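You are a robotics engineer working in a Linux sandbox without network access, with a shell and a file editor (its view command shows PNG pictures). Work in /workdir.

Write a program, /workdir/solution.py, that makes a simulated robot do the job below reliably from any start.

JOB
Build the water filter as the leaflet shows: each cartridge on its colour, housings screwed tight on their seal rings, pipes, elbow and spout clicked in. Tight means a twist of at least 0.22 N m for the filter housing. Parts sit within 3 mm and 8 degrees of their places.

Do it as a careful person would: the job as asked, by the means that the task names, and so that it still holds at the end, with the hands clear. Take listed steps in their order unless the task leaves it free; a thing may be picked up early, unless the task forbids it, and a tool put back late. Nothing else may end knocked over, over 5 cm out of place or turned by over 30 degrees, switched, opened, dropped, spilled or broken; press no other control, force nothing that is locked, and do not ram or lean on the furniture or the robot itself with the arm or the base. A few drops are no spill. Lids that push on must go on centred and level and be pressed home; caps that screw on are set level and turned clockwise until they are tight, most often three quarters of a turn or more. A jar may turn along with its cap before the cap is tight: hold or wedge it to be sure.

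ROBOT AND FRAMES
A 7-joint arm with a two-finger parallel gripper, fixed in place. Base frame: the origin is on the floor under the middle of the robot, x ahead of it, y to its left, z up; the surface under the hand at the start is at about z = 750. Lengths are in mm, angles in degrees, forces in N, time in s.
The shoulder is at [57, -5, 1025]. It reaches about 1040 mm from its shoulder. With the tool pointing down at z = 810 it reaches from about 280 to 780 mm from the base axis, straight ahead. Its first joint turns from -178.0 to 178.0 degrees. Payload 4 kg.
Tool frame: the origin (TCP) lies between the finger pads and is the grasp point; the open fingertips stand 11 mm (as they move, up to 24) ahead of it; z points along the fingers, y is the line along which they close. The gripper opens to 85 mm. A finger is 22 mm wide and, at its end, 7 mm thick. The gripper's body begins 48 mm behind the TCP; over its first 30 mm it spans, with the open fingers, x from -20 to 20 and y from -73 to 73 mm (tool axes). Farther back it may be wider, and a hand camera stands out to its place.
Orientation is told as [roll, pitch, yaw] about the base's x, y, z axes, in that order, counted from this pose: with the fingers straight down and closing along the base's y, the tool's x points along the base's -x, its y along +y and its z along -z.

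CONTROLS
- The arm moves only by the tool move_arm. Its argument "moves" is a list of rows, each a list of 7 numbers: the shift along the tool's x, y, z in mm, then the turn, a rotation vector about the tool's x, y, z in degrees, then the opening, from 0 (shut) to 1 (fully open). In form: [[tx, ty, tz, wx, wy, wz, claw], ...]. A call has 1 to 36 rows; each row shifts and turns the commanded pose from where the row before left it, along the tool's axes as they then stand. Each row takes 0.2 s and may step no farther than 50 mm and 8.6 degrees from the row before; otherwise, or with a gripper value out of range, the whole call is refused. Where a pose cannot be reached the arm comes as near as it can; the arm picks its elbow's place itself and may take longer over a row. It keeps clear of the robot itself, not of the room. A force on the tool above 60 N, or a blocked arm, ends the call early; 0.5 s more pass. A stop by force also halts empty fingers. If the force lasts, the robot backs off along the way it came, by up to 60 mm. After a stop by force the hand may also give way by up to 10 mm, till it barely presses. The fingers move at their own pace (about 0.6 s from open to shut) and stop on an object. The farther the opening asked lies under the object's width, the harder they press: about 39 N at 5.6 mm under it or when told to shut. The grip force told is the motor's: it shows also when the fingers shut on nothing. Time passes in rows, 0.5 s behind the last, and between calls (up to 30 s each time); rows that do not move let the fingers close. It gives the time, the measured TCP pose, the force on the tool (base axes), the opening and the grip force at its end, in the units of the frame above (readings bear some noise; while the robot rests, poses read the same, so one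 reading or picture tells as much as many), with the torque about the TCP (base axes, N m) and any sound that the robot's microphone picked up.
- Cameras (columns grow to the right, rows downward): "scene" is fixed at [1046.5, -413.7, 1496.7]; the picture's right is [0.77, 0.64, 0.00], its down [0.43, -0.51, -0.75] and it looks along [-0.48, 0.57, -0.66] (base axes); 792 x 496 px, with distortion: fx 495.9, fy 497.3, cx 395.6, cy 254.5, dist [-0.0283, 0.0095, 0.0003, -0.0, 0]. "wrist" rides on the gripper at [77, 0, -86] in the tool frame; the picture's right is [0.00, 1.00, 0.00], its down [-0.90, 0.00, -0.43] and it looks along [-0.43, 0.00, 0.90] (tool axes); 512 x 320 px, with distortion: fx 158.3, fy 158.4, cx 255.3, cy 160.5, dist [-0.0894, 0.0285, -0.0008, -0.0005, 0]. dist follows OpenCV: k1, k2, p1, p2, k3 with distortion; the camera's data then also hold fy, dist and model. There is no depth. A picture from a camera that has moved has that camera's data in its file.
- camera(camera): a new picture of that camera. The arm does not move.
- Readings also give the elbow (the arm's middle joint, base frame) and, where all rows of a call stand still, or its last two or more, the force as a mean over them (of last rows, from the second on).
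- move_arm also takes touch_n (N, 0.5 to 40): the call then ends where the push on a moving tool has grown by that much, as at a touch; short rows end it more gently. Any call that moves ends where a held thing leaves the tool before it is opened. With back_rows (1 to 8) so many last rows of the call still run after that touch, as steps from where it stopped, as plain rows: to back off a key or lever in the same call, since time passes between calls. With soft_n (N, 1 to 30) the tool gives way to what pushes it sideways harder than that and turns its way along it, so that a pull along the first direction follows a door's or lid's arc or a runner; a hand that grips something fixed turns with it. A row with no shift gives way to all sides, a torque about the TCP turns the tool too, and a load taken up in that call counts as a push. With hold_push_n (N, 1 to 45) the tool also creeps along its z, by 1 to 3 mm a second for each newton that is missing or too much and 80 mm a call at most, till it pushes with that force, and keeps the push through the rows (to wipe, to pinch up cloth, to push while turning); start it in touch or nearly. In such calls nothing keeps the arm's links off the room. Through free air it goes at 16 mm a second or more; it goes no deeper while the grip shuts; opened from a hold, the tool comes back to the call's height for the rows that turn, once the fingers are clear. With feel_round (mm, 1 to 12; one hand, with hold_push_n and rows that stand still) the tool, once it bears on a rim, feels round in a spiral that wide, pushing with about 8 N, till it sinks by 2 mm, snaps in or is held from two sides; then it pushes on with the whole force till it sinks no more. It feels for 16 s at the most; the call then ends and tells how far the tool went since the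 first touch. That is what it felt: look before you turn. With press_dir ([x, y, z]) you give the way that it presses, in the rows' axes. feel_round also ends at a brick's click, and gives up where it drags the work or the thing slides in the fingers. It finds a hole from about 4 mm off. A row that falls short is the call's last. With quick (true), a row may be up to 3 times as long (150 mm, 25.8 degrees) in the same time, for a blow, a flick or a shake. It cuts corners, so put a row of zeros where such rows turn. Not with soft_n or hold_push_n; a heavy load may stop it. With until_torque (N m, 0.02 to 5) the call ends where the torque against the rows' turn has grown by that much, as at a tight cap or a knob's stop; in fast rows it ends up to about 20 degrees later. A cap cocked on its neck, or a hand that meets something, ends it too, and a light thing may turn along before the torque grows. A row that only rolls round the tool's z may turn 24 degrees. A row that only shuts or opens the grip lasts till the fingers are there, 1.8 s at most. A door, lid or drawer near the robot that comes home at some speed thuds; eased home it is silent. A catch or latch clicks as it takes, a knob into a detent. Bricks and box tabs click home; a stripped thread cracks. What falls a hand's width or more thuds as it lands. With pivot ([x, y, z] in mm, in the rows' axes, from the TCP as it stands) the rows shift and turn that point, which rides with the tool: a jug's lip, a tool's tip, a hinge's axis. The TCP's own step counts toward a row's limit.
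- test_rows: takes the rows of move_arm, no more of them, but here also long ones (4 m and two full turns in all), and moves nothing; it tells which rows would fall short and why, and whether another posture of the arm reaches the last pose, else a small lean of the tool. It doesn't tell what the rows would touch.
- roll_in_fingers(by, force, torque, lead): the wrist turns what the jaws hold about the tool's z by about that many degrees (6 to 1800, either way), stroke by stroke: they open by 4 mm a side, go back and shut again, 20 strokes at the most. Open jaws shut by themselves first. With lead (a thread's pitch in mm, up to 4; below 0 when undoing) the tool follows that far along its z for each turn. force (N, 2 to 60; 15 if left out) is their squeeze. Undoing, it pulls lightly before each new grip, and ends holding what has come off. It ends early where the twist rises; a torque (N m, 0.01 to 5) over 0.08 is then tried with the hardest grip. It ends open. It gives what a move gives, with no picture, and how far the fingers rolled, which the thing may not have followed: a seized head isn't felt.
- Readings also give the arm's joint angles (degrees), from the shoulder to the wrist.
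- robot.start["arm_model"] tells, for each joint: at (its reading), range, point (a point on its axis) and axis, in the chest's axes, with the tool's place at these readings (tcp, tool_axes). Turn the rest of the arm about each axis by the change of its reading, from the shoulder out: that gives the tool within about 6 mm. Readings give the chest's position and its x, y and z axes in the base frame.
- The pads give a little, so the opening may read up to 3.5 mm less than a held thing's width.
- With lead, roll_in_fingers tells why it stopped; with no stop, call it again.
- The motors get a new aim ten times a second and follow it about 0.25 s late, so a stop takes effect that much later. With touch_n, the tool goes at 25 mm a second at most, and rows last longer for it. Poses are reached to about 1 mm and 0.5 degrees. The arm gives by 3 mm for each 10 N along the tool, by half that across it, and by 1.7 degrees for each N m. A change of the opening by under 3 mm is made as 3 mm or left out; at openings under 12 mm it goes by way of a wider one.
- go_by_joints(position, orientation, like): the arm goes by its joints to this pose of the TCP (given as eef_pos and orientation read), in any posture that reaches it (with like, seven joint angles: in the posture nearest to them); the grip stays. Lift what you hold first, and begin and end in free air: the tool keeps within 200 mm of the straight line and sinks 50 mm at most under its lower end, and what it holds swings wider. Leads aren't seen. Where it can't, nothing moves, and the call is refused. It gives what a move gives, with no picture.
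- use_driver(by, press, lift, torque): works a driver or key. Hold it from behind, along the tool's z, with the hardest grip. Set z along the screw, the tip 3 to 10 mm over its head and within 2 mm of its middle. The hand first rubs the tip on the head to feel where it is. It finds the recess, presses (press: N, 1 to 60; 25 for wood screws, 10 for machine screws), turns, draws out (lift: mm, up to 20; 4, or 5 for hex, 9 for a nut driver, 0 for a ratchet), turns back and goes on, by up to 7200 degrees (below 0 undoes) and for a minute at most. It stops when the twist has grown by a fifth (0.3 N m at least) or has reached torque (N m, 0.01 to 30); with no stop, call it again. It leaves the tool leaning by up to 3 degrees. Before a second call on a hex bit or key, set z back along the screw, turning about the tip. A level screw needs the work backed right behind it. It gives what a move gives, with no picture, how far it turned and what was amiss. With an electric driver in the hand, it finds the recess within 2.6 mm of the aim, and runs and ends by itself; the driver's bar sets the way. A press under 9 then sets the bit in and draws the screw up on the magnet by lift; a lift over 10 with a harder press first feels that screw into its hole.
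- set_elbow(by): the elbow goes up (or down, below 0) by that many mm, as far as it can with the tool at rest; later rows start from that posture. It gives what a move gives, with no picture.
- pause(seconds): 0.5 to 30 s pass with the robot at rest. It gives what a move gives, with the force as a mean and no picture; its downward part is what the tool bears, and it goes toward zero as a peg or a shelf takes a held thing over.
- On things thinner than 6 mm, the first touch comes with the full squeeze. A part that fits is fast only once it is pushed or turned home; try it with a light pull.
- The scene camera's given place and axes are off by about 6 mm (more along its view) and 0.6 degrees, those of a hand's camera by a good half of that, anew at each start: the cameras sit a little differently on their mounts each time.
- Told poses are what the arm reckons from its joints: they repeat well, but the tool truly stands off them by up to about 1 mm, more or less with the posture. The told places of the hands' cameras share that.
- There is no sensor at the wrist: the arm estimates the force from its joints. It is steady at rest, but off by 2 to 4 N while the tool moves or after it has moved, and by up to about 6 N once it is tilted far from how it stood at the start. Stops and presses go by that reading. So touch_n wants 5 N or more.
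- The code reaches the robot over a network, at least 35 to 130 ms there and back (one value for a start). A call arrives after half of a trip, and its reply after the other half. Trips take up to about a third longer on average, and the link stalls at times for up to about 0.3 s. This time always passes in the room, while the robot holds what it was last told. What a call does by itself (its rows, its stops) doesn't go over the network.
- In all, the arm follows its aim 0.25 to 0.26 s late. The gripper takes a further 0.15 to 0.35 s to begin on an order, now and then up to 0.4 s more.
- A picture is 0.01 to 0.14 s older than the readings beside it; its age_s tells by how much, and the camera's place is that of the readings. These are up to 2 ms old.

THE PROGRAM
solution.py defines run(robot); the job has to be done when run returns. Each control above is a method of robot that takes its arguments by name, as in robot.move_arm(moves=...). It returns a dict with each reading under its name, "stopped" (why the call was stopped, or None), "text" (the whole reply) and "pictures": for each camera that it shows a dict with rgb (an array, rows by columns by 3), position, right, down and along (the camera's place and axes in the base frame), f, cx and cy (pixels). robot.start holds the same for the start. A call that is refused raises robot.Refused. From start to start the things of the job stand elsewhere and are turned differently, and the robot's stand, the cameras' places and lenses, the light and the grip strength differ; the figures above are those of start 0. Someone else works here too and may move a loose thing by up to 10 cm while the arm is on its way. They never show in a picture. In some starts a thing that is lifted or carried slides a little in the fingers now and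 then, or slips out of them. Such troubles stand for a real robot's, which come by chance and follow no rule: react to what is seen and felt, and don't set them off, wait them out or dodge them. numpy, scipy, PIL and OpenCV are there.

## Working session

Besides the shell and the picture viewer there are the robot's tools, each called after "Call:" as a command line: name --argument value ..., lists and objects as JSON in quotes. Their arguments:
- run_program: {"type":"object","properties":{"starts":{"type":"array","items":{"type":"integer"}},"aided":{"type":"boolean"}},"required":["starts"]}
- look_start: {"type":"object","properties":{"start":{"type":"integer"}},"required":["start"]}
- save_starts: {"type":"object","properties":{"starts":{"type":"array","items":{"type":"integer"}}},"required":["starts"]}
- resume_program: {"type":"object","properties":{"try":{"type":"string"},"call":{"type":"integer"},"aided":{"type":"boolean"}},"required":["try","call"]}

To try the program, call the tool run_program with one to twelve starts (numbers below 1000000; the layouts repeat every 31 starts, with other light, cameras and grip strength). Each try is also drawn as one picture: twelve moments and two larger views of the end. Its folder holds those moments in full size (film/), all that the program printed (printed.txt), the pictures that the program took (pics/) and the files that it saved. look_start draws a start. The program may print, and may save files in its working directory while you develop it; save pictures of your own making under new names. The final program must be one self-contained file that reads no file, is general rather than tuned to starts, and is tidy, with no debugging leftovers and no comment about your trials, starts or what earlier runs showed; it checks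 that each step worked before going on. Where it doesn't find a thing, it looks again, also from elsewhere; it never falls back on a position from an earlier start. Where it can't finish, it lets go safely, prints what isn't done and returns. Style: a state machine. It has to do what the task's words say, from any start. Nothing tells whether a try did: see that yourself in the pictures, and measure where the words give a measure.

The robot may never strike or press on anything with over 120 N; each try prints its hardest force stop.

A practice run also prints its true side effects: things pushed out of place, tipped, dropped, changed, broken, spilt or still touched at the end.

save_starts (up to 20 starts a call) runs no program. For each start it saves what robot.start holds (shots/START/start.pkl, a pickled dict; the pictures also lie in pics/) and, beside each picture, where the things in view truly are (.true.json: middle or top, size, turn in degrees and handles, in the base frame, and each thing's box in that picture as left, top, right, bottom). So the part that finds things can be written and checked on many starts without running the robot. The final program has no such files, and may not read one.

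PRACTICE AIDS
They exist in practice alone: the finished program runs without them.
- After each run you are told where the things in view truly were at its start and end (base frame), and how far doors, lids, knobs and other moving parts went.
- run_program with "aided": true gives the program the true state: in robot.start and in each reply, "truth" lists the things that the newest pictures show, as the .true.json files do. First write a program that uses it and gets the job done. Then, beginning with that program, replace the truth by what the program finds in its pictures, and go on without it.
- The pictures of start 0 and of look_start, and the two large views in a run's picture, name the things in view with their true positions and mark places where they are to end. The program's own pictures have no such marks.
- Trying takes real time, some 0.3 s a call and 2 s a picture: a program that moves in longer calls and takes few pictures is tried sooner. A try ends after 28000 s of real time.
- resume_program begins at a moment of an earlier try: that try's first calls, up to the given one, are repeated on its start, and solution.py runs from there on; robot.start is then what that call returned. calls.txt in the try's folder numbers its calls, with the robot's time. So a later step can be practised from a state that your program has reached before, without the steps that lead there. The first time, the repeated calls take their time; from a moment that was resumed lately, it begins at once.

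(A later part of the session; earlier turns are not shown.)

```bash
cd /workdir && cat src/k_machine.py
```

```text
# ---------------------------------------------------------------------------------------------- the job

LIGHT_PUSH, SPOUT_PUSH, HELD_PUSH, FIRM_PUSH = 9.0, 10.5, 24.0, 36.0
TIGHT, TIGHT_ENOUGH = 0.4, 0.3  # N m; the twist that a housing is screwed to, and the least that counts
PITCH, STROKE_STEP = 3.0, 7.5
CAP_WIDTH, CAP_GRIP = 33.8, 114.0  # the height of the fingertips on the cap leaves the housing's dome free
MOST_TROUBLES, MOST_TRANSFERS = 8, 14

# Heights of a part's foot over the base's: where it ends, where the hand takes it, where it counts as entered and where
# it meets its seat; its free way above; and how it is held out. A ring is held out with its far side dipped.
Seating = namedtuple('Seating', 'home release entered rim rise poise', defaults=[UPRIGHT])
PLUGGED = Seating(38.3, 38.3, 45.0, SOCKET_TOP, 27.0)
SLIPPED_ON = Seating(DECK, NECK_TOP + 0.5, NECK_TOP + 3.5, NECK_TOP + 3, 20.0, about((*RING_WALL, 0), turn(Y, -3)) @ shift(-0.4, 0, 0))
LOWERED_IN = Seating(DECK, DECK, DECK + 7, NECK_TOP, 35.0)
SCREWED_ON = Seating(40.5, 49.6, 51.4, NECK_TOP, 98.0)
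Step = namedtuple('Step', 'kind at seating')
Origin = namedtuple('Origin', 'pose tool')  # where a part was taken, and how the hand stood

# Where a part is tried if it does not go in: along and across the line of sight.
RETRY_OFFSETS = ((0, 0), (2.2, 0), (-2.2, 0), (1.1, 1.9), (-1.1, -1.9), (4.4, 0), (-4.4, 0), (-1.1, 1.9), (1.1, -1.9), (6.6, 0), (-6.6, 0))

# The slack of a part's pose in the fingers, and the slides (along x, along z, about y) from which it is sought.
# A picture tells little of how far the shiny spout is from the camera.
HELD, HELD_SHINY = (0.8, 0.4, 0.8, 1.5, 2.2, 3.0), (0.1, 0.4, 0.1, 1.5, 0.1, 3.0)
FALLEN, SLID, LEANING = (0.4, 0.4, 4, 0.3, 0.3, 0.3), (6, 1, 6, 5, 15, 5), (0.4, 0.4, 1, 3, 3, 10)
SLIDES = ((0, 0, 0), (5, 0, 0), (-5, 0, 0), (0, 5, 0), (0, 10, 0), (0, 0, 12), (0, 0, -12), (0, 0, 25), (0, 0, -25))


class State(Enum):
    FIND_KIT = auto()
    SURVEY = auto()
    NEXT_STEP = auto()
    LOCATE = auto()
    PLAN = auto()
    SHOVE = auto()
    PICK = auto()
    CARRY = auto()
    SEAT = auto()
    SET_DOWN = auto()
    CHECK = auto()
    PRESS = auto()
    FLATTEN = auto()
    WIPE = auto()
    SWIVEL = auto()
    SCREW = auto()
    INSPECT = auto()
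    RECOVER = auto()
    GIVE_UP = auto()
    END = auto()


class Builder:
    """The state machine: each state is the method of its name and returns the next state."""

    def __init__(self, robot):
        self.robot = robot
        self.arm, self.scene = Arm(robot), Scene()
        self.eye = Eye(self.arm)
        self.mover = Mover(self.arm, self.eye, self.scene)
        self.planner = Planner(self.scene, self.arm.kinematics)
        self.steps, self.done = None, []  # the steps that are left, and (step, part) for those that are done
        self.part = self.transfer = self.origin = self.grip = self.stroke_ends = None
        self.views = []
        self.troubles = self.transfers = self.inspections = 0
        self.pressed = False

    def run(self):
        state = State.FIND_KIT
        while state is not State.END:
            try:
                state = getattr(self, state.name.lower())()
            except (Trouble, self.robot.Refused) as trouble:
                print(f'{state.name}: {trouble}')
                self.troubles += 1
                state = State.END if state is State.GIVE_UP else State.GIVE_UP if self.troubles > MOST_TROUBLES else State.RECOVER

    @property
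    def step(self):
        return self.steps[0]

    def seat_pose(self, step, height):
        return self.scene.base @ shift(*step.at, height)

    def offset(self, step, T):
        """How far a part's pose is from its place: a shift and a rotation vector."""
        home = self.seat_pose(step, step.seating.home)
        return min((untwist(inverse(home) @ T @ twin) for twin in step.kind.twins), key=lambda miss: np.linalg.norm(miss[3:]))

    def entered(self, step, T):
        """Whether a part with this pose stands in its seat, home or not."""
        miss, lean = self.offset(step, T), angle_between(T[:3, 2], Z)
        if step.kind is RINGS:
            return np.hypot(*miss[:2]) < 4 and lean < 30 and miss[2] + DECK < NECK_TOP + 4
        low = step.kind.swivels or miss[2] + step.seating.home < step.seating.entered + 3.5  # a single stem cannot rest on the rim
        return np.hypot(*miss[:2]) < 4 and lean < 14 and low

    def count_attempt(self, weight=1):
        self.transfers += weight
        if self.transfers > MOST_TRANSFERS:
            self.troubles = MOST_TROUBLES
            raise Trouble(f'the {self.step.kind.name} has been tried too often')

    # ------------------------------------------------------------------ finding things

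    def find_kit(self):
        """Find the base, set the hand camera right by it, and read the order of the cartridges off its necks."""
        arm, scene, mover = self.arm, self.scene, self.mover
        scene.tray, scene.leaflet, self.eye.whites = None, None, []
        overview = View(self.robot.camera(camera='scene')['pictures']['scene'], [])
        fit = scene.locate_base([overview], (450, 0), 750)
        radial = bearing(fit.pose[:3, 3] if fit.support > LIKELY else arm.tool[:3, 3])
        high = pointing(430 * heading(radial) + 1100 * Z, radial)
        mover.require(arm.go_by_joints(high, arm.kinematics.solve(high)[0]))
        views = [self.eye.look()]
        if fit.support < LIKELY or self.troubles:
            for side in (-50, 50, 0):
                mover.travel(turn(Z, side) @ high)
                views.append(self.eye.look())
            fit = scene.locate_base(views, (450, 0), 750)
        scene.base = fit.pose
        scene.locate_surroundings(views + [overview])
        if scene.floor(scene.base[:3, 3]) != TRAY_Z:
            raise Trouble('the tray is not found')
        deck = apply(scene.base, (0, 0, DECK))
        self.views = [mover.look_at(deck, 225, azimuth=azimuth, leans=leans)
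                      for azimuth, leans in ((115, [0]), (0, [0]), (0, [35, 25, 15]), (-110, [0]), (-110, [-20]))]
        scene.base = scene.locate_base(self.views, deck, 120).pose
        self.views += self.sweep()
        scene.base = self.eye.calibrate(self.views, on_tray(scene.base))
        if scene.refit_base(self.views[:5]).support < SURE:
            raise Trouble('the base is not found')
        scene.locate_surroundings(self.views)
        scene.map_ground(self.views)
        self.steps = ([Step(PIPES, at, PLUGGED) for at in PIPE_SEATS] + [Step(ELBOWS, INLET, PLUGGED)]
                      + [Step(RINGS, at, SLIPPED_ON) for at in NECKS]
                      + [Step(kind, at, LOWERED_IN) for kind, at in zip(scene.neck_colours(self.views[:5]), NECKS)]
                      + [Step(HOUSINGS, at, SCREWED_ON) for at in NECKS] + [Step(SPOUTS, OUTLET, PLUGGED)])
        self.find_parts()
        return State.NEXT_STEP

    def sweep(self, xs=(-340, -170, 0, 170, 340), ys=(-80, 90), height=300):
        """Views of the tray from a grid of places above it."""
        places = [(x, y, 0) for k, x in enumerate(xs) for y in ys[::(-1) ** k]]
        return [self.mover.look_at(apply(self.scene.tray, place), height) for place in places]

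    def find_parts(self):
        """Find the parts that are not yet mounted, from further places if need be; one may already stand in its seat."""
        scene, self.part = self.scene, None
        known = [thing for thing in scene.things if not thing.mounted and not scene.over_base(thing.middle)]
        fits = [scene.measure(thing, self.views) for thing in known]
        scene.things = ([thing for thing in scene.things if thing.mounted]
                        + [Thing(thing.kind, fit.pose) for thing, fit in zip(known, fits) if fit.proof > DOUBTFUL])
        if self.transfers and scene.missing(self.step.kind):
            self.search_seat(self.step)
        scene.find_missing(self.views, scene.tray[:3, 3], 600, slants=[0])
        if any(scene.missing(kind) for kind in KINDS):
            self.views += self.sweep((480, 255, 85, -85, -255, -480), (-150, 0, 200), 250)
            scene.find_missing(self.views, scene.tray[:3, 3], 600, least=DOUBTFUL)

    def search_seat(self, step):
        views = self.look_at_seat(step)
        fit = max((self.seen_at_seat(step, Thing(step.kind, self.seat_pose(step, DECK) @ turn(Z, yaw)), views)
                   for yaw in range(0, 360 if step.kind.swivels else 1, 30)), key=lambda each: each.support)
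        if fit.support > (0.42 if step.kind is SPOUTS else LIKELY):
            self.scene.things.append(Thing(step.kind, fit.pose))

    def survey(self):
        """Find the base and the loose parts anew; look from further places if one is missing."""
        scene = self.scene
        self.arm.set_opening(FULL_WIDTH)
        self.views = self.sweep()
        fit = scene.refit_base(self.views)
        if fit.support < LIKELY:
            fit = max(fit, scene.locate_base(self.views, scene.tray[:3, 3], 500), key=lambda each: each.support)
        scene.move_base(fit.pose)
        self.find_parts()
        if self.steps and not scene.loose(self.step.kind):
            self.troubles += 2
            raise Trouble(f'no {self.step.kind.name} is found')
        return State.NEXT_STEP

    def next_step(self):
        if not self.steps:
            return State.INSPECT
        loose = self.scene.loose(self.step.kind)
        if not loose:
            return State.SURVEY
        home = self.seat_pose(self.step, 0)[:2, 3]
        at_seat = [thing for thing in loose if np.linalg.norm(thing.pose[:2, 3] - home) < 25]
        self.part = min(at_seat or loose, key=self.planner.ease)
        return State.CHECK if self.entered(self.step, self.part.pose) else State.LOCATE

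    def locate(self):
        """Measure the step's part closely, and see whether the parts round it are still where they were."""
        scene, part = self.scene, self.part
        self.arm.set_opening(FULL_WIDTH)
        centre = part.middle
        self.views = [self.mover.look_at(np.r_[centre[:2], TRAY_Z], aside=aside, height=250) for aside in (80, -80)]
        lost = []
        for thing in [thing for thing in scene.things if not thing.mounted and np.linalg.norm(thing.middle - centre) < 260]:
            fit = scene.measure(thing, self.views)
            if fit.support > LIKELY:
                thing.pose = fit.pose
            elif thing is part or (fit.support < 0.25 and fit.sought > 40):
                lost.append(thing)
        scene.things = [thing for thing in scene.things if thing not in lost]
        for thing in lost:
            scene.find_missing(self.views, thing.middle, 170, [thing.kind], least=DOUBTFUL if thing is part else LIKELY)
        if any(scene.missing(thing.kind) for thing in lost):
            raise Trouble(f'a {lost[0].kind.name} is no longer where it was')
        self.part = min(scene.loose(part.kind), key=lambda thing: np.linalg.norm(thing.middle - centre))
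        return State.PLAN if np.linalg.norm(self.part.middle - centre) < 40 else State.NEXT_STEP

    # ------------------------------------------------------------------ moving a part

    def plan(self):
        self.count_attempt()
        seating = self.step.seating
        self.transfer = self.planner.plan(self.part, Place(self.seat_pose(self.step, seating.release), seating.rise, True))
        hopeless = self.transfer is NO_TRANSFER or (self.scene.snags and self.transfer.grasp.leeway)
        self.stroke_ends = self.planner.shove(self.part) if hopeless else None
        if self.transfer is NO_TRANSFER and not self.stroke_ends:
            raise Trouble(f'the {self.step.kind.name} cannot be taken')
        return State.SHOVE if self.stroke_ends else State.PICK

    def shove(self):
        """Push a part that the fingers cannot get round a little way along."""
        arm, (start, end) = self.arm, self.stroke_ends
        arm.set_opening(0)
        self.mover.travel(backed(start, STAND_OFF))
        self.mover.require(arm.move(start, 8, touch_n=9))
        arm.move(end, 5, touch_n=10)
        blocked = np.linalg.norm((arm.tool - start)[:3, 3]) < 15
        arm.move(shift(4 * unit((start - end)[:3, 3])) @ arm.tool)
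        self.mover.require(arm.move(backed(arm.tool, STAND_OFF), 12))
        self.scene.snags = self.scene.snags + [start] if blocked else []
        return State.LOCATE

    def pick(self):
        """Look once more from just before the part, then take it and lift it."""
        arm, scene, mover = self.arm, self.scene, self.mover
        _, thing, grasp, twin, place = self.transfer
        arm.set_opening(grasp.opening)
        planned = thing.pose @ twin @ grasp.pose
        mover.travel(backed(planned, STAND_OFF))
        view = self.eye.look()
        fit = scene.measure(thing, self.views + [view], square=False)
        near = scene.refit(Thing(thing.kind, fit.pose), [view], (0.7, 0.7, 0.5, 1, 1, 1), (3, 2), thing)
        if near.support < 0.33 and near.sought > 15:
            self.troubles += 1
            return State.LOCATE
        thing.pose = fit.pose @ twin
        tool = thing.pose @ grasp.pose
        if self.planner.room(thing).hand_gap(tool, grasp.opening) < -1 - grasp.leeway:
            self.views.append(view)
            return State.PLAN
        try:
            mover.close_on(thing, grasp, tool, 11 if thing.kind is SPOUTS and not place.seat else np.inf)
            self.origin = Origin(thing.pose, tool)
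            if not mover.lift(self.planner.lift(thing.kind)):
                raise Trouble(f'the {thing.kind.name} holds fast')
        except Trouble:
            self.planner.failed.append((thing.kind, grasp))
            scene.snags.append(tool)
            raise
        self.grip, self.pressed, arm.sounds = mover.load.pose, False, ''
        return State.CARRY

    def fit_load(self, view, grip, slack=None, **options):
        slack = slack or (HELD_SHINY if self.mover.carried.kind is SPOUTS else HELD)
        pads = view.tool @ shift(0, 0, fingertip(view.width) - 6)
        return fit_pose(self.mover.load.shape, view.tool @ grip, [view], slack, frame=pads, **options)

    def kept_grip(self, view, grip, certainty):
        """The fit of the part if it still sits as in `grip`; one that strays far from that has no support."""
        fit = self.fit_load(view, grip, reaches=NEAR)
        strayed = np.linalg.norm((fit.pose - view.tool @ grip)[:3, 3]) > 3.5 / certainty ** 2
        return fit._replace(support=0.0) if strayed else fit

    def slid_grip(self, view):
        """The best fit of the part if it has slid in the fingers: most likely straight down, else by turning."""
        guess, shiny = view.tool @ self.grip, self.mover.carried.kind is SPOUTS
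        fits = [self.fit_load(view, self.grip, reaches=NEAR)]
        if not shiny or angle_between(guess[:3, 2], Z) < 45:
            fits += [fit_pose(self.mover.load.shape, raised(guess, -drop), [view], FALLEN, NEAR) for drop in (6, 12, 18, 26)]
< truncated lines 286-347 >
..._n=8))
        free = arm.settle()
        arm.sink(goal, free, 3.5, -8)
        arm.unload(free)
        mover.require(True)
        thing = mover.carried
        mover.let_go()
        thing.pose = thing.kind.lying(thing.pose, self.scene.floor(thing.middle))
        return State.LOCATE

    # ------------------------------------------------------------------ seating a part

    def seat(self):
        """Bring the part into its seat and let it go; where it does not go in, try again a little to the side."""
        arm, mover, seating = self.arm, self.mover, self.step.seating
        rim = seating.rim - seating.release
        if seating is SCREWED_ON:
            self.align(seating.rise - 4)
            mover.require(arm.move(raised(self.goal_tool(), rim + 15), 10, touch_n=9))
        self.align(rim + 9)
        for offset in RETRY_OFFSETS:
            self.align(rim + 3.5, offset)
            free = arm.settle()
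            seated = self.lower_in(self.goal_tool(), free)
            arm.unload(free)
            if seated or not mover.holds() or not mover.lift(self.goal_tool()[2, 3] + rim + 9 - arm.aim[2, 3]):
                mover.let_go()
                return State.CHECK
        raise Trouble(f'the {self.step.kind.name} does not go into its seat')

    def lower_in(self, goal, free):
        """Lower the part until it rests in its seat or clicks in; where it binds, rock it under a light push.

        The smooth spout is not rocked, as it would creep in the fingers.
        """
        arm, seating = self.arm, self.step.seating
        push, radii = (SPOUT_PUSH, ()) if self.step.kind is SPOUTS else (LIGHT_PUSH / (1 if seating is PLUGGED else 2), (1.2, 1.8))
        entered = seating.entered - seating.release
        for radius in radii:
            if not arm.sink(goal, free, push, entered) and self.mover.holds():
                arm.rock((arm.tool @ self.mover.load.pose)[:3, 3], radius)
        if not arm.sink(goal, free, push, entered):
            return False
        if arm.sink(goal, free, 4.5, 1.5 if seating is PLUGGED else -5) and 'snap' not in arm.sounds and arm.force[2] - free[2] < 4:
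            return False  # nothing resists: the part has gone past its seat
        if seating is PLUGGED and 'snap' not in arm.sounds:
            arm.sink(goal, free, HELD_PUSH, -3)
        return True

    def seen_at_seat(self, step, part, views):
        """The best fit of a part in its seat, at any height that it can have there; on a single stem it can lean till it clicks."""
        kind, seating = step.kind, step.seating
        yaws = self.offset(step, part.pose)[5] + np.array([0, -15, 15]) if kind.swivels else [0.0]
        slack = (1.0, 1.0, 2, 8, 8, 1) if kind is RINGS else (0.3, 0.3, 2, 1.2, 1.2, 10 if kind.swivels else 1)
        guesses = [(self.seat_pose(step, height) @ turn(Z, yaw), slack, 0.0)
                   for height in np.arange(seating.home, seating.rim + 2, 4.5) for yaw in yaws]
        if kind.swivels:
            guesses += [(self.seat_pose(step, seating.entered - 1) @ turn(heading(side), 7) @ turn(Z, yaws[0]), LEANING, 0.06)
                        for side in range(0, 360, 45)]
        fits = [(self.scene.refit(Thing(kind, T), views, slack, NEAR, part, T), handicap) for T, slack, handicap in guesses]
        return max(fits, key=lambda pair: pair[0].support - pair[1])[0]

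    def look_at_seat(self, step, first=()):
        seat, height = self.seat_pose(step, DECK)[:3, 3], 290 if step.kind is SPOUTS else 225
        views = list(first) + [self.mover.look_at(seat, height, aside=aside) for aside in (90, -90)[len(first):]]
        fit = self.scene.refit_base(views)
        if fit.support > LIKELY:
            self.scene.move_base(fit.pose)
        return views

    def check(self):
        """See that the part is in its seat, and what it still needs."""
        step, part, arm = self.step, self.part, self.arm
        here = [self.eye.look()] if np.linalg.norm(arm.tool[:3, 3] - part.middle) < 160 else []
        self.views = self.look_at_seat(step, here)
        fit = self.seen_at_seat(step, part, self.views)
        part.pose, miss = fit.pose, self.offset(step, fit.pose)
        if fit.support < DOUBTFUL or not self.entered(step, fit.pose):
            raise Trouble(f'the {step.kind.name} is not in its seat')
        if step.seating is SCREWED_ON:
            return State.SCREW
        if step.seating is SLIPPED_ON and (miss[2] > 4.5 or np.hypot(*miss[3:5]) > 10):
            return State.WIPE if self.pressed or np.hypot(*miss[3:5]) > 15 else State.FLATTEN
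        if step.seating is PLUGGED and 'snap' not in arm.sounds and not self.pressed:
            return State.PRESS
        if step.kind.swivels and abs(miss[5]) > 3:
            return State.SWIVEL
        return self.step_done()

    def step_done(self):
        self.part.pose, self.part.mounted = self.seat_pose(self.step, self.step.seating.home), True
        self.done.append((self.steps.pop(0), self.part))
        self.troubles = self.transfers = 0
        self.planner.failed, self.scene.snags = [], []
        self.arm.sounds = ''
        return State.NEXT_STEP

    def upright_at_home(self):
        yaw = self.offset(self.step, self.part.pose)[5] if self.step.kind.swivels else 0.0
        return self.seat_pose(self.step, self.step.seating.home) @ turn(Z, yaw)

    def hover(self, push, tool):
        """Bring the fingers to where they begin to press; returns the force that is read there."""
        self.arm.set_opening(push.opening)
        self.mover.travel(backed(tool, STAND_OFF))
        self.mover.require(self.arm.move(tool, 12, touch_n=9))
        self.arm.set_opening(push.width)
        return self.arm.settle()

    def withdraw(self, push, free, height):
        self.arm.unload(free)
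        self.arm.set_opening(push.opening)
        self.mover.require(self.arm.rise(height) and self.arm.move(backed(self.arm.tool, STAND_OFF), 15))

    def press(self):
        """Meet a plug where it leans, and push it upright and home with the fingertips."""
        arm = self.arm
        self.count_attempt(3)
        push, goal = self.planner.push(self.part, self.upright_at_home(), self.part.kind.pushes)
        lean = self.part.pose[:3, 2] * [1, 1, 0] * apply(push.pose, (0, 0, fingertip(push.width)))[2]
        free = self.hover(push, shift(lean) @ raised(goal, 12))
        arm.move(raised(goal, 12), 3, touch_n=9)
        arm.move(goal, 4, touch_n=7)
        arm.sink(goal, free, FIRM_PUSH, -6)
        self.pressed = arm.force[2] - free[2] > FIRM_PUSH and arm.tool[2, 3] - goal[2, 3] < 2.2
        self.withdraw(push, free, 5)
        return State.CHECK

    def ring_push(self, pushes):
        """The direction in which the ring stands highest, the best of the pushes on that side, and the tool's pose at its end."""
        self.count_attempt(1.5)
        home, side = self.upright_at_home(), bearing(-self.part.pose[:3, 2])
        twins = [turn(Z, side + more - bearing(home[:3, 0])) for more in (0, 12, -12)]
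        return heading(side), *self.planner.push(self.part, home, pushes, twins)

    def flatten(self):
        """Push a ring that clings to its neck down on the deck, with a finger on either side of the neck."""
        _, push, goal = self.ring_push(STRADDLES)
        free = self.hover(push, raised(goal, 22))
        self.arm.move(goal, 3, rest=1, touch_n=10)
        self.pressed = True
        self.withdraw(push, free, 20)
        return State.CHECK

    def wipe(self):
        """Wipe a ring off the rim of its neck, outward and down; gently, unless the fingertips can lean as it does."""
        arm, (outward, push, goal) = self.arm, self.ring_push(WIPES)
        way = ((4, 9), (4, 3), (0.4, 1.5)) if goal[:3, 2] @ outward > 0.25 else ((2.8, 9), (2.8, 4.4), (0.4, 3.4))
        above, on_rim, outside = (shift(height * Z - inward * outward) @ goal for inward, height in way)
        free = self.hover(push, above)
        arm.move(on_rim, 3, rest=1, touch_n=9)
        arm.move(outside, 1, rest=1)
        arm.sink(goal, free, LIGHT_PUSH, -3)
        self.pressed = False
        self.withdraw(push, free, 15)
        return State.CHECK

    def swivel(self):
        """Turn the part in its socket to point the way that the leaflet shows."""
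        arm, mover, part = self.arm, self.mover, self.part
        self.count_attempt(2)
        part.pose = self.upright_at_home()
        _, grasp, tools = self.planner.swivel(part, -self.offset(self.step, part.pose)[5])
        arm.set_opening(grasp.opening)
        mover.travel(backed(tools[0], STAND_OFF))
        mover.close_on(part, grasp, tools[0])
        arm.follow(tools[1:], rest=1, touch_n=15)
        mover.let_go()
        return State.CHECK

    def stroke(self):
        """Tool poses on the cap of the tight housing, in steps of a clockwise stroke; the tool leans if it has to."""
        room, centre = self.planner.room(self.part), self.seat_pose(self.step, SCREWED_ON.home + CAP_GRIP)[:3, 3]

        def free(T):
            return room.hand_gap(T, CAP_WIDTH + 12) > 0 and self.arm.kinematics.solve(T, raised(T, 20)) is not None

        for lean in (0, 8, 15, 22, 30):
            grip = shift(0, 0, 11 * np.sin(np.radians(lean))) @ backed(pointing((0, 0, 0), 0, lean), fingertip(CAP_WIDTH))
            left, right = (list(takewhile(free, [shift(centre) @ turn(Z, bearing(centre) + side * angle) @ grip
                                                 for angle in np.arange(0, 128, STROKE_STEP)])) for side in (1, -1))
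            if len(left) + len(right) > 16:
                return left[::-1] + right[1:]
        raise Trouble('the housing cannot be reached')

    def tighten(self):
        """Wind the arm up against the cap in small steps with the hardest grip; tells whether the cap takes the twist."""
        arm = self.arm
        free = arm.torque[2]
        arm.set_opening(0)
        for _ in range(12):
            if arm.torque[2] - free < TIGHT:
                arm.move(about(self.part.pose[:3, 3], turn(Z, -0.4)) @ arm.aim, rest=2)
        held = arm.torque[2]
        arm.set_opening(CAP_WIDTH + 12)
        return held - arm.torque[2] > TIGHT_ENOUGH

    def screw(self):
        """Turn the housing clockwise, stroke by stroke and following its thread down, until it takes the twist."""
        arm, mover, step = self.arm, self.mover, self.step
        self.count_attempt(3)
        arc, height, tight = self.stroke(), max(self.offset(step, self.part.pose)[2], 0.0), False
        quick = angle_between(arc[0][:3, 2], -Z) < 1
        pace = 3 if quick else 1
        arc, descent = arc[::pace], PITCH * STROKE_STEP * pace / 360
        arm.set_opening(CAP_WIDTH + 12)
        mover.travel(raised(arc[0], height + 20))
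        arm.settle()
        mover.require(arm.move(raised(arc[0], height), 7, touch_n=9))
        for _ in range(3 + 200 // (pace * len(arc))):
            arm.set_opening(CAP_WIDTH - 2.8)  # a grip that slips before the thread can suffer
            if arm.width < CAP_WIDTH - 1.8 or arm.width > CAP_WIDTH + 3.5:
                arm.set_opening(CAP_WIDTH + 12)
                raise Trouble('the fingers did not close on the cap')
            heights = np.maximum(height - descent * np.arange(len(arc)), 0)
            stopped = not arm.follow([raised(T, h) for T, h in zip(arc, heights)][1:], until_torque=TIGHT, quick=quick)
            arm.set_opening(CAP_WIDTH + 12)
            reached = int(np.argmin([np.linalg.norm(untwist(inverse(T) @ arm.tool)[3:]) for T in arc]))
            height = heights[reached]
            tight = (stopped or height == 0) and self.tighten()
            if tight:
                break
            mover.require(arm.follow([raised(T, height) for T in arc[reached::-1]], rest=1, quick=quick))
        mover.require(arm.rise(35, step=12))
        fit = self.seen_at_seat(step, self.part, self.look_at_seat(step))
        self.part.pose = fit.pose
        if fit.support < DOUBTFUL:
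            raise Trouble('the housing is not on its neck')
        return self.step_done() if tight and self.offset(step, fit.pose)[2] < 2.8 else State.SCREW

    # ------------------------------------------------------------------ ending

    def inspect(self):
        """See that the parts that show are still as they should be, and take the hand clear."""
        self.arm.set_opening(FULL_WIDTH)
        for at in (INLET, OUTLET):
            step, part = next((step, part) for step, part in self.done if step.at == at)
            fit = self.seen_at_seat(step, part, self.look_at_seat(step))
            miss = self.offset(step, fit.pose)
            if fit.support < DOUBTFUL or abs(miss[5]) > 5 or miss[2] > 3:
                self.inspections += 1
                self.done.remove((step, part))
                self.steps.append(step)
                self.part, part.pose, part.mounted, self.pressed = part, fit.pose, False, False
                return State.CHECK if self.inspections < 4 else State.GIVE_UP
        self.mover.travel(self.mover.viewpoint(self.scene.base[:3, 3], 380))
        print('The water filter is built.')
        return State.END

    def way_back(self):
        """Where to put the held part down again: as it lay before or, if it has slid too far, with the hand as it stood."""
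        load, origin = self.mover.load, self.origin
        tool = origin.pose @ inverse(load.pose)
        if self.arm.kinematics.solve(tool, raised(tool, 20)) is not None and self.mover.room().hand_gap(tool, load.width) > -1:
            return Place(origin.pose)
        before, now = (apply(T, load.shape.skin)[:, 2].min() for T in (origin.pose, origin.tool @ load.pose))
        return Place(raised(origin.tool @ load.pose, max(before - now, 0.0)))

    def recover(self):
        """Put down what the hand holds, get clear of the parts and look at everything anew."""
        arm, mover = self.arm, self.mover
        if not mover.load or arm.width < SHUT:
            mover.carried = mover.load = None
            arm.move(backed(arm.tool, 25), 10)
        elif mover.holds() and self.origin and mover.lift(max(25.0, self.goal_tool()[2, 3] + self.transfer.place.rise - arm.aim[2, 3])):
            self.transfer, self.origin = self.transfer._replace(place=self.way_back()), None
            mover.travel(raised(self.goal_tool(), self.transfer.place.rise))
            self.set_down()
        else:
            free = arm.force if np.linalg.norm(arm.force) < 6 else np.zeros(3)
            arm.rise(-200, step=8, touch_n=8)
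            arm.unload(free)
            mover.let_go()
        return State.FIND_KIT if self.steps is None else State.SURVEY

    def give_up(self):
        names = ['everything'] if self.steps is None else [step.kind.name for step in self.steps] or ['the last inspection']
        print('Not done: ' + ', '.join(names))
        self.recover()
        self.mover.travel(self.mover.room().overhead(self.arm.tool, self.arm.width))
        return State.END


def run(robot):
    Builder(robot).run()
```

```bash
cd /workdir && sed -n 284,350p src/k_machine.py; cat dev/mk.sh dev/f.sh dev/ed.py dev/v2.py dev/vf.py
```

```text
        if not shiny or angle_between(guess[:3, 2], Z) < 45:
            fits += [fit_pose(self.mover.load.shape, raised(guess, -drop), [view], FALLEN, NEAR) for drop in (6, 12, 18, 26)]
        if not shiny:
            turned = [self.fit_load(view, self.grip, SLID, nudge=np.array([x, 0, z, 0, tilt, 0])) for x, z, tilt in SLIDES]
            fits += [fit._replace(support=fit.support - 0.15) for fit in turned]
        return max(fits, key=lambda each: each.support)

    def examine_load(self, certainty=0.8):
        """Measure how the part sits in the fingers; a small change is believed if the picture supports it that well.

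        A slide must show again from higher up, before another background.
        """
        mover, view = self.mover, self.eye.look()
        mover.require(True)
        fit = self.kept_grip(view, self.grip, certainty)
        slid = self.slid_grip(view) if fit.support < 0.8 else fit
        if slid.support > max(fit.support + 0.15, SURE):
            grip = inverse(view.tool) @ slid.pose
            mover.lift(30)
            view = self.eye.look()
            fit, again = (self.kept_grip(view, each, certainty) for each in (self.grip, grip))
            if again.support > max(fit.support + 0.1, SURE):
                fit, self.grip = again, inverse(view.tool) @ again.pose
                mover.load = mover.load._replace(pose=self.grip)
        if fit.support > certainty:
            mover.load = mover.load._replace(pose=inverse(view.tool) @ fit.pose)
        mover.carried.pose = view.tool @ mover.load.pose
        return view

    def goal_tool(self):
        place = self.transfer.place
        return place.pose @ (self.step.seating.poise if place.seat else UPRIGHT) @ inverse(self.mover.load.pose)

    def align(self, height, offset=(0, 0)):
        """Look at the part and the base together, and bring the part over its seat at a height above its goal."""
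        scene, place = self.scene, self.transfer.place
        fit = scene.refit_base([self.examine_load()])
        if fit.support < 0.22 and fit.sought > 25:
            raise Trouble('the base is no longer where it was')
        if fit.support > LIKELY:
            self.transfer = self.transfer._replace(place=place._replace(pose=fit.pose @ inverse(scene.base) @ place.pose))
            scene.move_base(fit.pose)
        self.check_room()
        sight = bearing(place.pose[:3, 3] - (self.arm.tool @ self.eye.mount)[:3, 3])
        self.mover.require(self.arm.move(shift(apply(turn(Z, sight), (*offset, height))) @ self.goal_tool(), 7, rest=1, touch_n=9))

    def check_room(self):
        if self.mover.room().hand_gap(self.goal_tool(), self.arm.width) < -2.5:
            raise Trouble('the part sits too badly in the fingers')

    def carry(self):
        place = self.transfer.place
        self.examine_load(0.55)
        self.grip = self.mover.load.pose
        self.check_room()
        self.mover.travel(raised(self.goal_tool(), place.rise))
        return State.SEAT if place.seat else State.SET_DOWN

    def set_down(self):
        """Lower the part until it touches, and let it go."""
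        arm, mover = self.arm, self.mover
        self.examine_load(0.65)
        goal = self.goal_tool()
        mover.require(arm.move(raised(goal, 8), touch_n=8))
        free = arm.settle()
        arm.sink(goal, free, 3.5, -8)
        arm.unload(free)
#!/bin/bash
cd /workdir; cat src/[a-z]_*.py dev/hooks.py "$@" > solution.py; python3 -m py_compile solution.py
f () 
{ 
    awk -F'|' -v a=$2 -v b=$3 '$1>=a && $1<=b' runs/$1/log.txt | grep -v "view\|paus" | sed -e 's/stopped in row/STOP/' -e "s/{'touch_n': \([0-9]*\)}/t\1/" -e 's/   *\. / /' -e 's/; the commanded pose.*//' -e 's/the force on the tool changed by as much as was asked/touch/' -e 's/^\([0-9]*\)|[0-9]*/\1/' | cut -c1-${4:-130}
}
g(){ grep -v "   \. " /workdir/runs/$1/log.txt | awk -v a="$2" '$0~a{p=1} p' | awk '/view/{v=$3; next} {print "v" v, $0}' | grep -v "measure.*0.00/0\|search\| near\| base 0" | sed 's/ real [0-9]*//' | cut -c1-${4:-130} | head -${3:-60}; }
def sub(f,a,b,n=1):
    f='/workdir/'+f if '/' in f else '/workdir/src/'+f+'.py'
    s=open(f).read(); assert s.count(a)>=1,(f,a[:80]); open(f,'w').write(s.replace(a,b) if n==0 else s.replace(a,b,n))
def between(f,a,b,new):
    """replace from marker a up to (not including) marker b"""
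    f='/workdir/'+f if '/' in f else '/workdir/src/'+f+'.py'
    s=open(f).read(); i=s.index(a); j=s.index(b,i+1) if b else len(s); open(f,'w').write(s[:i]+new+s[j:])
wrap_(Builder,'tighten',lambda s,r:log(' tight',r))
def hook(s):
    if G['t']>3200: return True
G['hook']=hook
wrap_(Planner,'shove',lambda s,r,*a:log(' shove',r and [f1(apply(T,(0,0,fingertip(0)))) for T in r]))
# focused tests, chosen by START//3100: 1 spout only, 2 cartridge drops, 3 housing drops, 4 plug drops, 5 rings only, 6 ring drops
MODE=START//3100; RNG=np.random.default_rng(START)
_fk=Builder.find_kit
def fk(s):
    r=_fk(s)
    keep={1:[12],2:[6,7,8],3:[9,10],4:[0,1,2,12],5:[3,4,5],6:[3,4,5],7:[12]}.get(MODE)
    if keep:
        if MODE in(1,7):
            ph=[apply(s.seat_pose(st,st.seating.home),st.kind.shape.skin) for st in s.steps[:3]+s.steps[9:12]]; fx=Scene.fixtures
            s.scene.fixtures=lambda:fx(s.scene)+ph
        s.steps=[s.steps[k] for k in keep]; G['n_steps']=len(keep)
    return r
Builder.find_kit=fk
if MODE: G['hook']=lambda s:not s.steps or G['t']>1500
_tr=Mover.travel
def tr(s,target):
    b=G['B']; key=len(b.done)
    if MODE in(2,3,4,6) and s.load and G['state']=='carry' and key not in G.setdefault('dropped',set()):
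        G['dropped'].add(key); share=RNG.choice([0,0.3,0.6,1.0]); room=s.room(); log('DROP',share)
        if share==1: _tr(s,target)
        else:
            s.arm.move(room.overhead(s.arm.tool,s.arm.width,s.load),25)
            if share: _tr(s,room.overhead(shift(share*(target-s.arm.tool)[:3,3]*[1,1,0])@s.arm.tool,s.arm.width,s.load))
        s.arm.set_opening(s.arm.width+12); s.arm.move(raised(s.arm.tool,25)); s.arm.set_opening(0); s.require(True)
    return _tr(s,target)
Mover.travel=tr
if MODE==7:
    _pw=Planner.plan
    def pw(s,*a):
        if G.setdefault('shoves',0)<2: G['shoves']+=1; return NO_TRANSFER
        return _pw(s,*a)
    Planner.plan=pw
```

```bash
cd /workdir && cat src/h_scene.py src/d_w_search.py
```

```text
# ---------------------------------------------------------------------------------------------- the scene

SURE, LIKELY, DOUBTFUL = 0.62, 0.48, 0.35  # shares of a part's edges that must be found in the pictures


@dataclass(eq=False)
class Thing:
    kind: Kind
    pose: np.ndarray
    mounted: bool = False

    @property
    def middle(self):
        return apply(self.pose, self.kind.shape.middle)

    @property
    def skin(self):
        return apply(self.pose, self.kind.shape.skin)

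    @property
    def pieces(self):
        return [apply(self.pose, piece) for piece in self.kind.shape.pieces]


def on_tray(T):
    """The level pose on the tray's floor that is nearest to T."""
    return shift(*T[:2, 3], TRAY_Z) @ turn(Z, bearing(T[:3, 0]))


def base_pattern():
    ports = np.array([(*port.start[:2], TRAY_Z + SOCKET_TOP - 4) for port in PORTS if port.colour == BLUE])
    return [Marks(outline(*BASE_HALF - 9, TRAY_Z + DECK, 35), WHITE, True),
            Marks(outline(*BASE_HALF + 12, TRAY_Z + DECK, 35), WHITE, False),
            Marks(ports, WHITE, False), Marks(ports * [1, -1.25, 1], WHITE, True)]


def tray_pattern():
    return [Marks(outline(*TRAY_HALF - inset, TRAY_Z, 45), SLATE, inset > 0) for inset in (-12, -5, 9)]


def stand_pattern():
    def circles(radii):
        return np.array([stand.end + TRAY_Z * Z + radius * heading(angle)
                         for stand, radius in zip(STANDS, radii) for angle in range(0, 360, 60)])

    return [Marks(circles(stand.bore - 2.5 for stand in STANDS), SHADE, True, 2),
            Marks(circles((stand.bore + stand.radius) / 2 for stand in STANDS), SHADE, False)]


def leaflet_pattern():
    def border(inset):
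        xs, zs = np.linspace(-1, 1, 15) * (LEAFLET_HALF - inset), np.linspace(30, 150, 6)
        points = np.vstack([lattice(xs, [0], [inset]), lattice(xs[[0, -1]], [0], zs)])
        return apply(shift(0, 0, TABLE_Z) @ LEAFLET_LEAN, points)

    return [Marks(border(8), WHITE, True), Marks(border(-8), WHITE, False)]


class Scene:
    """Where everything is, as far as it has been seen."""

    def __init__(self):
        self.base = self.tray = self.leaflet = None
        self.things = []
        self.ground = np.zeros((0, 3))  # places where the tray or the table has been seen
        self.snags = []  # poses at which the hand failed to get hold of a part, or to move it

    def loose(self, kind):
        return [thing for thing in self.things if thing.kind is kind and not thing.mounted]

    def missing(self, kind):
        return kind.count - sum(thing.kind is kind for thing in self.things)

    def mistrust(self, tool):
        """The cost of going to a pose like one at which the hand has failed."""
        return 3.0 * sum(np.linalg.norm(untwist(inverse(snag) @ tool)) < 25 for snag in self.snags)

    def fixtures(self):
        """Convex pieces of everything but the parts and the tray."""
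        pieces = [] if self.base is None else [apply(self.base, piece) for piece in BASE.pieces]
        if self.leaflet is not None:
            pieces += [apply(self.leaflet, LEAFLET), apply(self.leaflet, LEAFLET_STAND)]
        return pieces

    def obstacles(self, *without):
        pieces = self.fixtures() + [thing.skin for thing in self.things if thing not in without]
        return np.vstack(pieces + ([] if self.tray is None else [apply(self.tray, TRAY.skin)]) + [np.zeros((0, 3))])

    def floor(self, points):
        """The height of the tray or the table under points."""
        if self.tray is None:
            return np.full(np.shape(points)[:-1], TRAY_Z)
        inside = (np.abs(apply(inverse(self.tray), points)[..., :2]) < TRAY_HALF + 3).all(-1)
        return np.where(inside, TRAY_Z, TABLE_Z)

    def over_base(self, point, margin=0.0):
        return (np.abs(apply(inverse(self.base), point)[:2]) < BASE_HALF + margin).all()

    def unhidden(self, views, point, *without):
        """The views less what other parts in front of a point, the base's ports and the spout's holder hide."""
        def in_front(thing, view):
            eye = view.pose[:3, 3]
            return np.linalg.norm(thing.skin - eye, axis=1).min() < np.linalg.norm(point - eye)

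        others = [thing for thing in self.things if thing not in without]
        screens = [(BASE, self.base)] if self.over_base(point, 30) else []
        screens += [(TRAY, self.tray)] if np.linalg.norm(apply(inverse(self.tray), point)[:2] - HOLDER) < 40 else []
        return [view.without([piece for thing in others if in_front(thing, view) for piece in thing.pieces], screens) for view in views]

    def locate_base(self, views, centre, half):
        """Search for the base; returns how well it fits."""
        guesses = Evidence(views, centre, half, 5.0).search(base_pattern(), range(0, 360, 5), 2, apart=60)
        poses = [shift(0, 0, TRAY_Z) @ guess.pose @ flip for guess in guesses for flip in turns(2)]
        fits = [fit_pose(BASE, guess, views, [12, 12, 0.5, 0.1, 0.1, 4]) for guess in poses]
        return max(fits, key=lambda fit: fit.support)

    def locate_surroundings(self, views):
        evidence = Evidence(views, self.base[:3, 3], 560, 4.0)
        rough = evidence.search(tray_pattern(), range(0, 180, 3))[0].pose
        facing = bearing(rough[:3, 0]) + 180 * (rough[:2, 1] @ rough[:2, 3] < 0)
        guess = Evidence(views, rough[:3, 3], 440, 2.0).search(tray_pattern() + stand_pattern(), facing + np.arange(-2, 2.1, 0.5))[0]
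        self.tray = shift(0, 0, TRAY_Z) @ guess.pose
        clear = [view.without([apply(self.base, BASE.skin)]) for view in views]
        guess = Evidence(clear, self.tray[:3, 3], 680, 4.0).search(leaflet_pattern(), bearing(self.tray[:3, 0]) + np.arange(-40, 41, 2))[0]
        self.leaflet = shift(0, 0, TABLE_Z) @ guess.pose if guess.score > 0.25 else None

    def neck_colours(self, views):
        """The kinds of cartridge in the order of the necks, by the colours of the necks' floors."""
        def match(kind, at):
            points = apply(self.base @ shift(*at, DECK), [12 * heading(angle) for angle in range(0, 360, 30)])[None]
            shown = [(view.sample(view.match[kind.shape.colour[0]], view.project(points)), view.shows(view.project(points))) for view in views]
            return sum((value * seen).sum() for value, seen in shown)

        return max(permutations(CARTRIDGES), key=lambda kinds: sum(match(kind, at) for kind, at in zip(kinds, NECKS)))

    def map_ground(self, views):
        """Note the places on and beside the tray where there is a surface to put things on."""
        places = apply(self.tray, lattice(np.arange(-500, 501, 20), np.arange(-130, 251, 20), [0]))
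        evidence = Evidence(views, self.tray[:3, 3], 640, 5.0)
        seen = cv2.blur(evidence.layer(GROUND, round(TRAY_Z / evidence.LEVEL)), (19, 19))
        i, j = np.rint((places[:, :2] - evidence.corner) / evidence.step).astype(int).T
        places[:, 2] = self.floor(places)
        self.ground = places[(places[:, 2] == TRAY_Z) | (seen[i, j] > 0.75)]

    def move_base(self, new):
        for thing in self.things:
            if thing.mounted:
                thing.pose = new @ inverse(self.base) @ thing.pose
        self.base = new

    def refit_base(self, views, hidden=()):
        """Fit the base anew, looking past the parts on and round it."""
        hidden = list(hidden) + [piece for thing in self.things for piece in thing.pieces if piece[:, 2].max() > TRAY_Z + DECK]
        return fit_pose(BASE, on_tray(self.base), [view.without(hidden) for view in views], [1.5, 1.5, 0.4, 0.15, 0.15, 0.6])

    def refit(self, thing, views, slack=(3, 3, 2, 6, 6, 6), reaches=FAR, same=None, frame=None):
        views = self.unhidden(best_views(views, thing.skin[::7], 4), thing.middle, thing, same)
        if not views:
            return Fit(thing.pose, 0.0, 0.0, 0)
        return fit_pose(thing.kind.shape, thing.pose, views, slack, reaches, frame)

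    def settled(self, T):
        """The pose of the lying spout, lowered: its underside mirrors the ground, so it seems to lie higher than it does."""
        feet = apply(T, SPOUT_FEET[:, :3])
        heights = feet[:, 2] - SPOUT_FEET[:, 3] - self.floor(feet)
        lowered = feet - np.outer(np.minimum(np.minimum(heights, 0.7 * heights), (3, 2, 2)), Z)
        rotation = Rotation.align_vectors(lowered - lowered.mean(0), feet - feet.mean(0))[0]
        return pose(rotation.as_matrix(), lowered.mean(0)) @ shift(-feet.mean(0)) @ T

    def measure(self, thing, views, square=True):
        """Fit a loose part anew; if it rests on a known surface, that sets its height."""
        fit = self.refit(thing, views)
        shape, T = thing.kind.shape, thing.kind.squared(fit.pose) if square else fit.pose
        if thing.kind is SPOUTS and T[2, 2] < 0.7:
            return fit._replace(pose=self.settled(T))
        fit = fit._replace(pose=T)
        for rest in thing.kind.rests:
            up = T[:3, :3] @ rest.orientation[2, :3]
            if angle_between(up, Z) < 3.5:
                T = about(apply(T, shape.middle), aligning(up, Z)) @ T
        skin = apply(T, shape.skin)
        height = (skin[:, 2] - self.floor(skin)).min()
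        excess = min((height - level for level in ((0, RAIL_TOP) if thing.kind is RINGS else (0,))), key=abs)
        if abs(excess) < 4:
            resting_fit = self.refit(Thing(thing.kind, raised(T, -excess)), views, (3, 3, 0.1, 0.2, 0.2, 4), (3, 2, 2), thing)
            if resting_fit.support > fit.support - 0.12:
                return resting_fit._replace(support=max(fit.support, resting_fit.support))
        return fit

    def plausible(self, thing):
        """A part neither floats nor passes through another."""
        skin = thing.skin
        height = (skin[:, 2] - self.floor(skin)).min()
        others = np.vstack([apply(self.base, BASE.skin)] + [other.skin for other in self.things if other is not thing])
        gap = thing.kind.shape.gap(thing.pose, others)
        return height > -6 and gap > -4 and (height < 14 or gap < 5)

    def search(self, kind, views, centre, half, on_deck=False, slant=0):
        """Fits of a kind of part, lying flat or at a slant, at the places where its colours show."""
        floor, around = (TRAY_Z + DECK, WHITE) if on_deck else (TRAY_Z - 1, GROUND)
        known = [piece for thing in self.things for piece in thing.pieces] + ([] if on_deck else self.fixtures())
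        evidence = Evidence([view.without(known) for view in views], centre, half, unseen={around: 0.5})
        guesses = []
        for rest in kind.rests:
            for axis in (0, 90, 180, 270) if slant and rest.period > 1 else (0,):
                orientation = turn(heading(axis), slant) @ rest.orientation
                placed = resting(kind.shape, orientation, floor + (RAIL_TOP if kind is RINGS and not slant else 0))
                yaws = np.arange(0, 360 if slant else rest.period, 10 if kind.shape.reach > 60 else 15)
                found = evidence.search(pattern_of(kind.shape, placed, around), yaws, self.missing(kind) + 4)
                guesses += [guess._replace(pose=guess.pose @ placed) for guess in found
                            if guess.score > 0.08 and np.hypot(*guess.pose[:2, 3]) < 1080]
        guesses = sorted(guesses, key=lambda guess: -guess.score)[:20]
        return [self.refit(Thing(kind, guess.pose), views, (4, 4, 4, 10, 10, 8)) for guess in guesses]

    def adopt(self, kind, fits, least):
        """Take the best of the fits for the parts of the kind that are missing."""
        for fit in sorted(fits, key=lambda each: -each.proof):
            thing = Thing(kind, fit.pose)
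            twice = any(np.linalg.norm(thing.middle - other.middle) < 8 for other in self.loose(kind))
            if fit.proof > least and fit.sought > 35 and self.missing(kind) and not twice and self.plausible(thing):
                self.things.append(thing)

    def search_holder(self, views):
        """Add the spout if it stands in its holder, where it mirrors the ground and is hard to see."""
        poses = [self.tray @ shift(*HOLDER, 0) @ turn(Z, yaw) for yaw in range(0, 360, 20)]
        fit = max((self.refit(Thing(SPOUTS, T), views, (1.5, 1.5, 0.2, 1.5, 1.5, 10), frame=T) for T in poses), key=lambda each: each.support)
        if fit.support > 0.27 and fit.sought > 70:
            self.things.append(Thing(SPOUTS, fit.pose))

    def find_missing(self, views, centre, half, kinds=KINDS, slants=(0, 12, 24, 40, 60), least=LIKELY):
        """Search on the tray and the table and then on the base: for parts that lie flat, then for those that lean."""
        fits = {kind: [] for kind in kinds}
        for slant, on_deck, kind in product(slants, (False, True), kinds):
            if self.missing(kind):
                fits[kind] += self.search(kind, views, *((self.base[:3, 3], 180) if on_deck else (centre, half)), on_deck, slant)
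                self.adopt(kind, fits[kind], LIKELY)
            if kind is SPOUTS and self.missing(kind) and not slant and not on_deck:
                self.search_holder(views)
        for kind in kinds:
            self.adopt(kind, fits[kind], least)


# ---------------------------------------------------------------------------------------------- searching

Marks = namedtuple('Marks', 'points colour wanted weight', defaults=[1.0])
Guess = namedtuple('Guess', 'score pose')


class Evidence:
    """How well the views agree that a colour is at the places of a level grid, at any height."""

    LEVEL, COARSE = 6.0, 4

    def __init__(self, views, centre, half, step=3.0, unseen=()):
        """unseen: for some colours, the evidence at places that no view shows; it is none for the others."""
        self.views, self.step, self.unseen = views, step, dict(unseen)
        self.cells = int(np.ceil(2 * half / step / self.COARSE))
        self.size = self.cells * self.COARSE
        self.corner = np.asarray(centre)[:2] - step * (self.size - 1) / 2
        self.known = {}

    def layer(self, colour, level):
        if (colour, level) not in self.known:
            ticks = (np.arange(self.cells) * self.COARSE + (self.COARSE - 1) / 2) * self.step
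            points = lattice(ticks + self.corner[0], ticks + self.corner[1], [level * self.LEVEL]).reshape(self.cells, -1, 3)
            total, weight = np.zeros((2, self.size, self.size), np.float32)
            for view in self.views:
                nearness = (300 / np.linalg.norm(points - view.pose[:3, 3], axis=2)) ** 4
                fine = cv2.resize(np.dstack([view.project(points), nearness]).astype(np.float32), (self.size, self.size))
                trust = fine[..., 2] * view.shows(fine[..., :2])
                total += trust * view.sample(view.match[colour], fine[..., :2])
                weight += trust
            self.known[colour, level] = (total + 1e-3 * self.unseen.get(colour, 0)) / (weight + 1e-3)
        return self.known[colour, level]

    def scores(self, pattern, yaw):
        """How well a pattern of marks, turned by yaw, fits with its origin at each place of the grid."""
        score = np.ones((self.size, self.size), np.float32)
        for marks in pattern:
            total = np.zeros_like(score)
            points = apply(turn(Z, yaw), marks.points) / [self.step, self.step, self.LEVEL]
            for i, j, level in np.rint(points).astype(int):
                to, source = (tuple(slice(max(0, k), max(0, self.size + min(0, k))) for k in (sign * i, sign * j)) for sign in (-1, 1))
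                total[to] += self.layer(marks.colour, level)[source]
            share = np.clip(total / len(points), 0, 1)
            score *= (share if marks.wanted else 1 - share) ** marks.weight
        return score

    def search(self, pattern, yaws, count=1, apart=20.0):
        """The best guesses, some way apart, for the pattern's pose."""
        best, best_yaw = np.zeros((2, self.size, self.size), np.float32)
        for yaw in yaws:
            score = self.scores(pattern, yaw)
            best_yaw[score > best] = yaw
            best = np.maximum(best, score)
        guesses = []
        for _ in range(count):
            i, j = np.unravel_index(best.argmax(), best.shape)
            place = shift(*(self.corner + self.step * np.array([i, j])), 0) @ turn(Z, best_yaw[i, j])
            guesses.append(Guess(float(best[i, j]), place))
            cv2.circle(best, (int(j), int(i)), int(apart / self.step), 0, -1)
        return guesses


def thinned(points, count):
    """A few of the points, spread out evenly."""
    chosen, gap = [], np.linalg.norm(points - points.mean(0), axis=1)
    for _ in range(min(count, len(points))):
        chosen.append(points[gap.argmax()])
        gap = np.minimum(gap, np.linalg.norm(points - chosen[-1], axis=1)) if len(chosen) > 1 else np.linalg.norm(points - chosen[0], axis=1)
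    return np.array(chosen)


def pattern_of(shape, rest, around):
    """Marks for a shape that rests in a pose: its colours within it, and another colour round it."""
    cores = {}
    for rod, core in zip(shape.rods, shape.cores):
        if rod.colour != CLEAR and not (shape is HOUSING and rod.bore):
            cores.setdefault(rod.colour, []).append(apply(rest, core))
    pattern = [Marks(thinned(np.vstack(lines), 20), colour, True) for colour, lines in cores.items()]
    main = max(pattern, key=lambda marks: len(marks.points))
    ticks = np.arange(-shape.reach - 15, shape.reach + 15, 2.0)
    plane = lattice(ticks, ticks, [np.median(main.points[:, 2])])
    gap = KDTree(apply(rest, shape.skin)[:, :2]).query(plane[:, :2])[0]
    outside = shape.distance(apply(inverse(rest), plane)) > 0
    border = thinned(plane[(gap > 8) & (gap < 11) & outside], 20)
    sides = np.array_split(border[np.argsort(np.arctan2(border[:, 1], border[:, 0]))], 4)
    return pattern + [Marks(side, around, True, 0.25) for side in sides]


def resting(shape, orientation, floor):
    """The shape's pose when it rests in an orientation on a floor, with its middle over the origin."""
    lowest = apply(orientation, shape.skin)[:, 2].min()
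    return shift(*-apply(orientation, shape.middle)[:2], floor - lowest) @ orientation


def best_views(views, points, count):
    """The views that show most of the points, from nearest by."""
    shares = {view: view.shows(view.project(points[None])).mean() for view in views}
    showing = [view for view in views if shares[view] > 0.25]
    return sorted(showing, key=lambda view: np.linalg.norm(view.pose[:3, 3] - points.mean(0)) / np.sqrt(shares[view]))[:count]
```

```bash
cd /workdir && . dev/f.sh; g 030_start9389 "DROP" 70 150; cat runs/030_start9389/printed.txt | tail -20; ls runs/030_start9389
```

```text
v 67|112 DROP 1.0
v 72|121 PRINT CARRY: the housing slipped out of the fingers
v 72|121 RECOVER 0 housing
v 73|122 SURVEY 0 housing
v30 104|153  measure housing 0.08/241 moved [-9.3 -3.7 -0.6] at [516.4 134.1 837.7] up [0.0, 0.26, 0.97]
v32 110|162  atseat 0.91/212 [0.2 -0.0 -2.2 0.6 -4.2 0.0]
v32 110|162 NEXT_STEP 0 housing
v32 110|162 CHECK 0 housing
v34 115|166  atseat 0.94/223 [0.3 0.2 -1.7 0.5 -3.9 0.0]
v34 115|166 SCREW 0 housing
v34 136|198  tight False
v34 154|227  tight False
v34 172|254  tight False
v34 190|282  tight False
v34 208|310  tight False
v34 226|338  tight False
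v34 244|366  tight False
v34 262|394  tight False
v36 270|408  atseat 0.91/211 [0.2 0.1 -2.1 0.7 0.3 -0.0]
v36 270|408 SCREW 0 housing
v36 291|440  tight False
v36 309|467  tight False
v36 327|494  tight False
v36 345|522  tight False
v36 363|549  tight False
v36 381|577  tight False
v36 399|605  tight False
v36 417|632  tight False
v38 425|647  atseat 0.96/203 [0.1 -0.0 -2.0 0.2 0.2 -0.0]
v38 425|647 SCREW 0 housing
v38 446|679  tight False
v38 464|706  tight False
v38 482|734  tight False
v38 500|762  tight False
v38 518|790  tight False
v38 536|818  tight False
v38 554|845  tight False
v38 572|872  tight False
v40 580|886  atseat 0.94/211 [0.2 -0.1 -2.0 0.5 0.5 -0.0]
v40 580|886 SCREW 0 housing
v40 601|918  tight False
v40 619|945  tight False
v40 637|973  tight False
v40 655|1000  tight False
v40 673|1028  tight False
v40 691|1055  tight False
v40 709|1083  tight False
v40 727|1110  tight False
v42 735|1125  atseat 0.94/211 [0.1 0.0 -2.0 0.3 0.4 -0.0]
v42 735|1125 SCREW 0 housing
v42 735|1125 PRINT SCREW: the housing has been tried too often
v42 735|1125 GIVE_UP 0 housing
v42 735|1125 PRINT Not done: housing, housing
v42 735|1125 RECOVER 0 housing
done 0 t=1128 real=1229 0:CARRY: the housing slipped out of the fingers | 0:SCREW: the housing has been tried too often | 0:Not done: housing, housing
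calls.txt
film
film.png
log.txt
pics
printed.txt
solution.py
v
```

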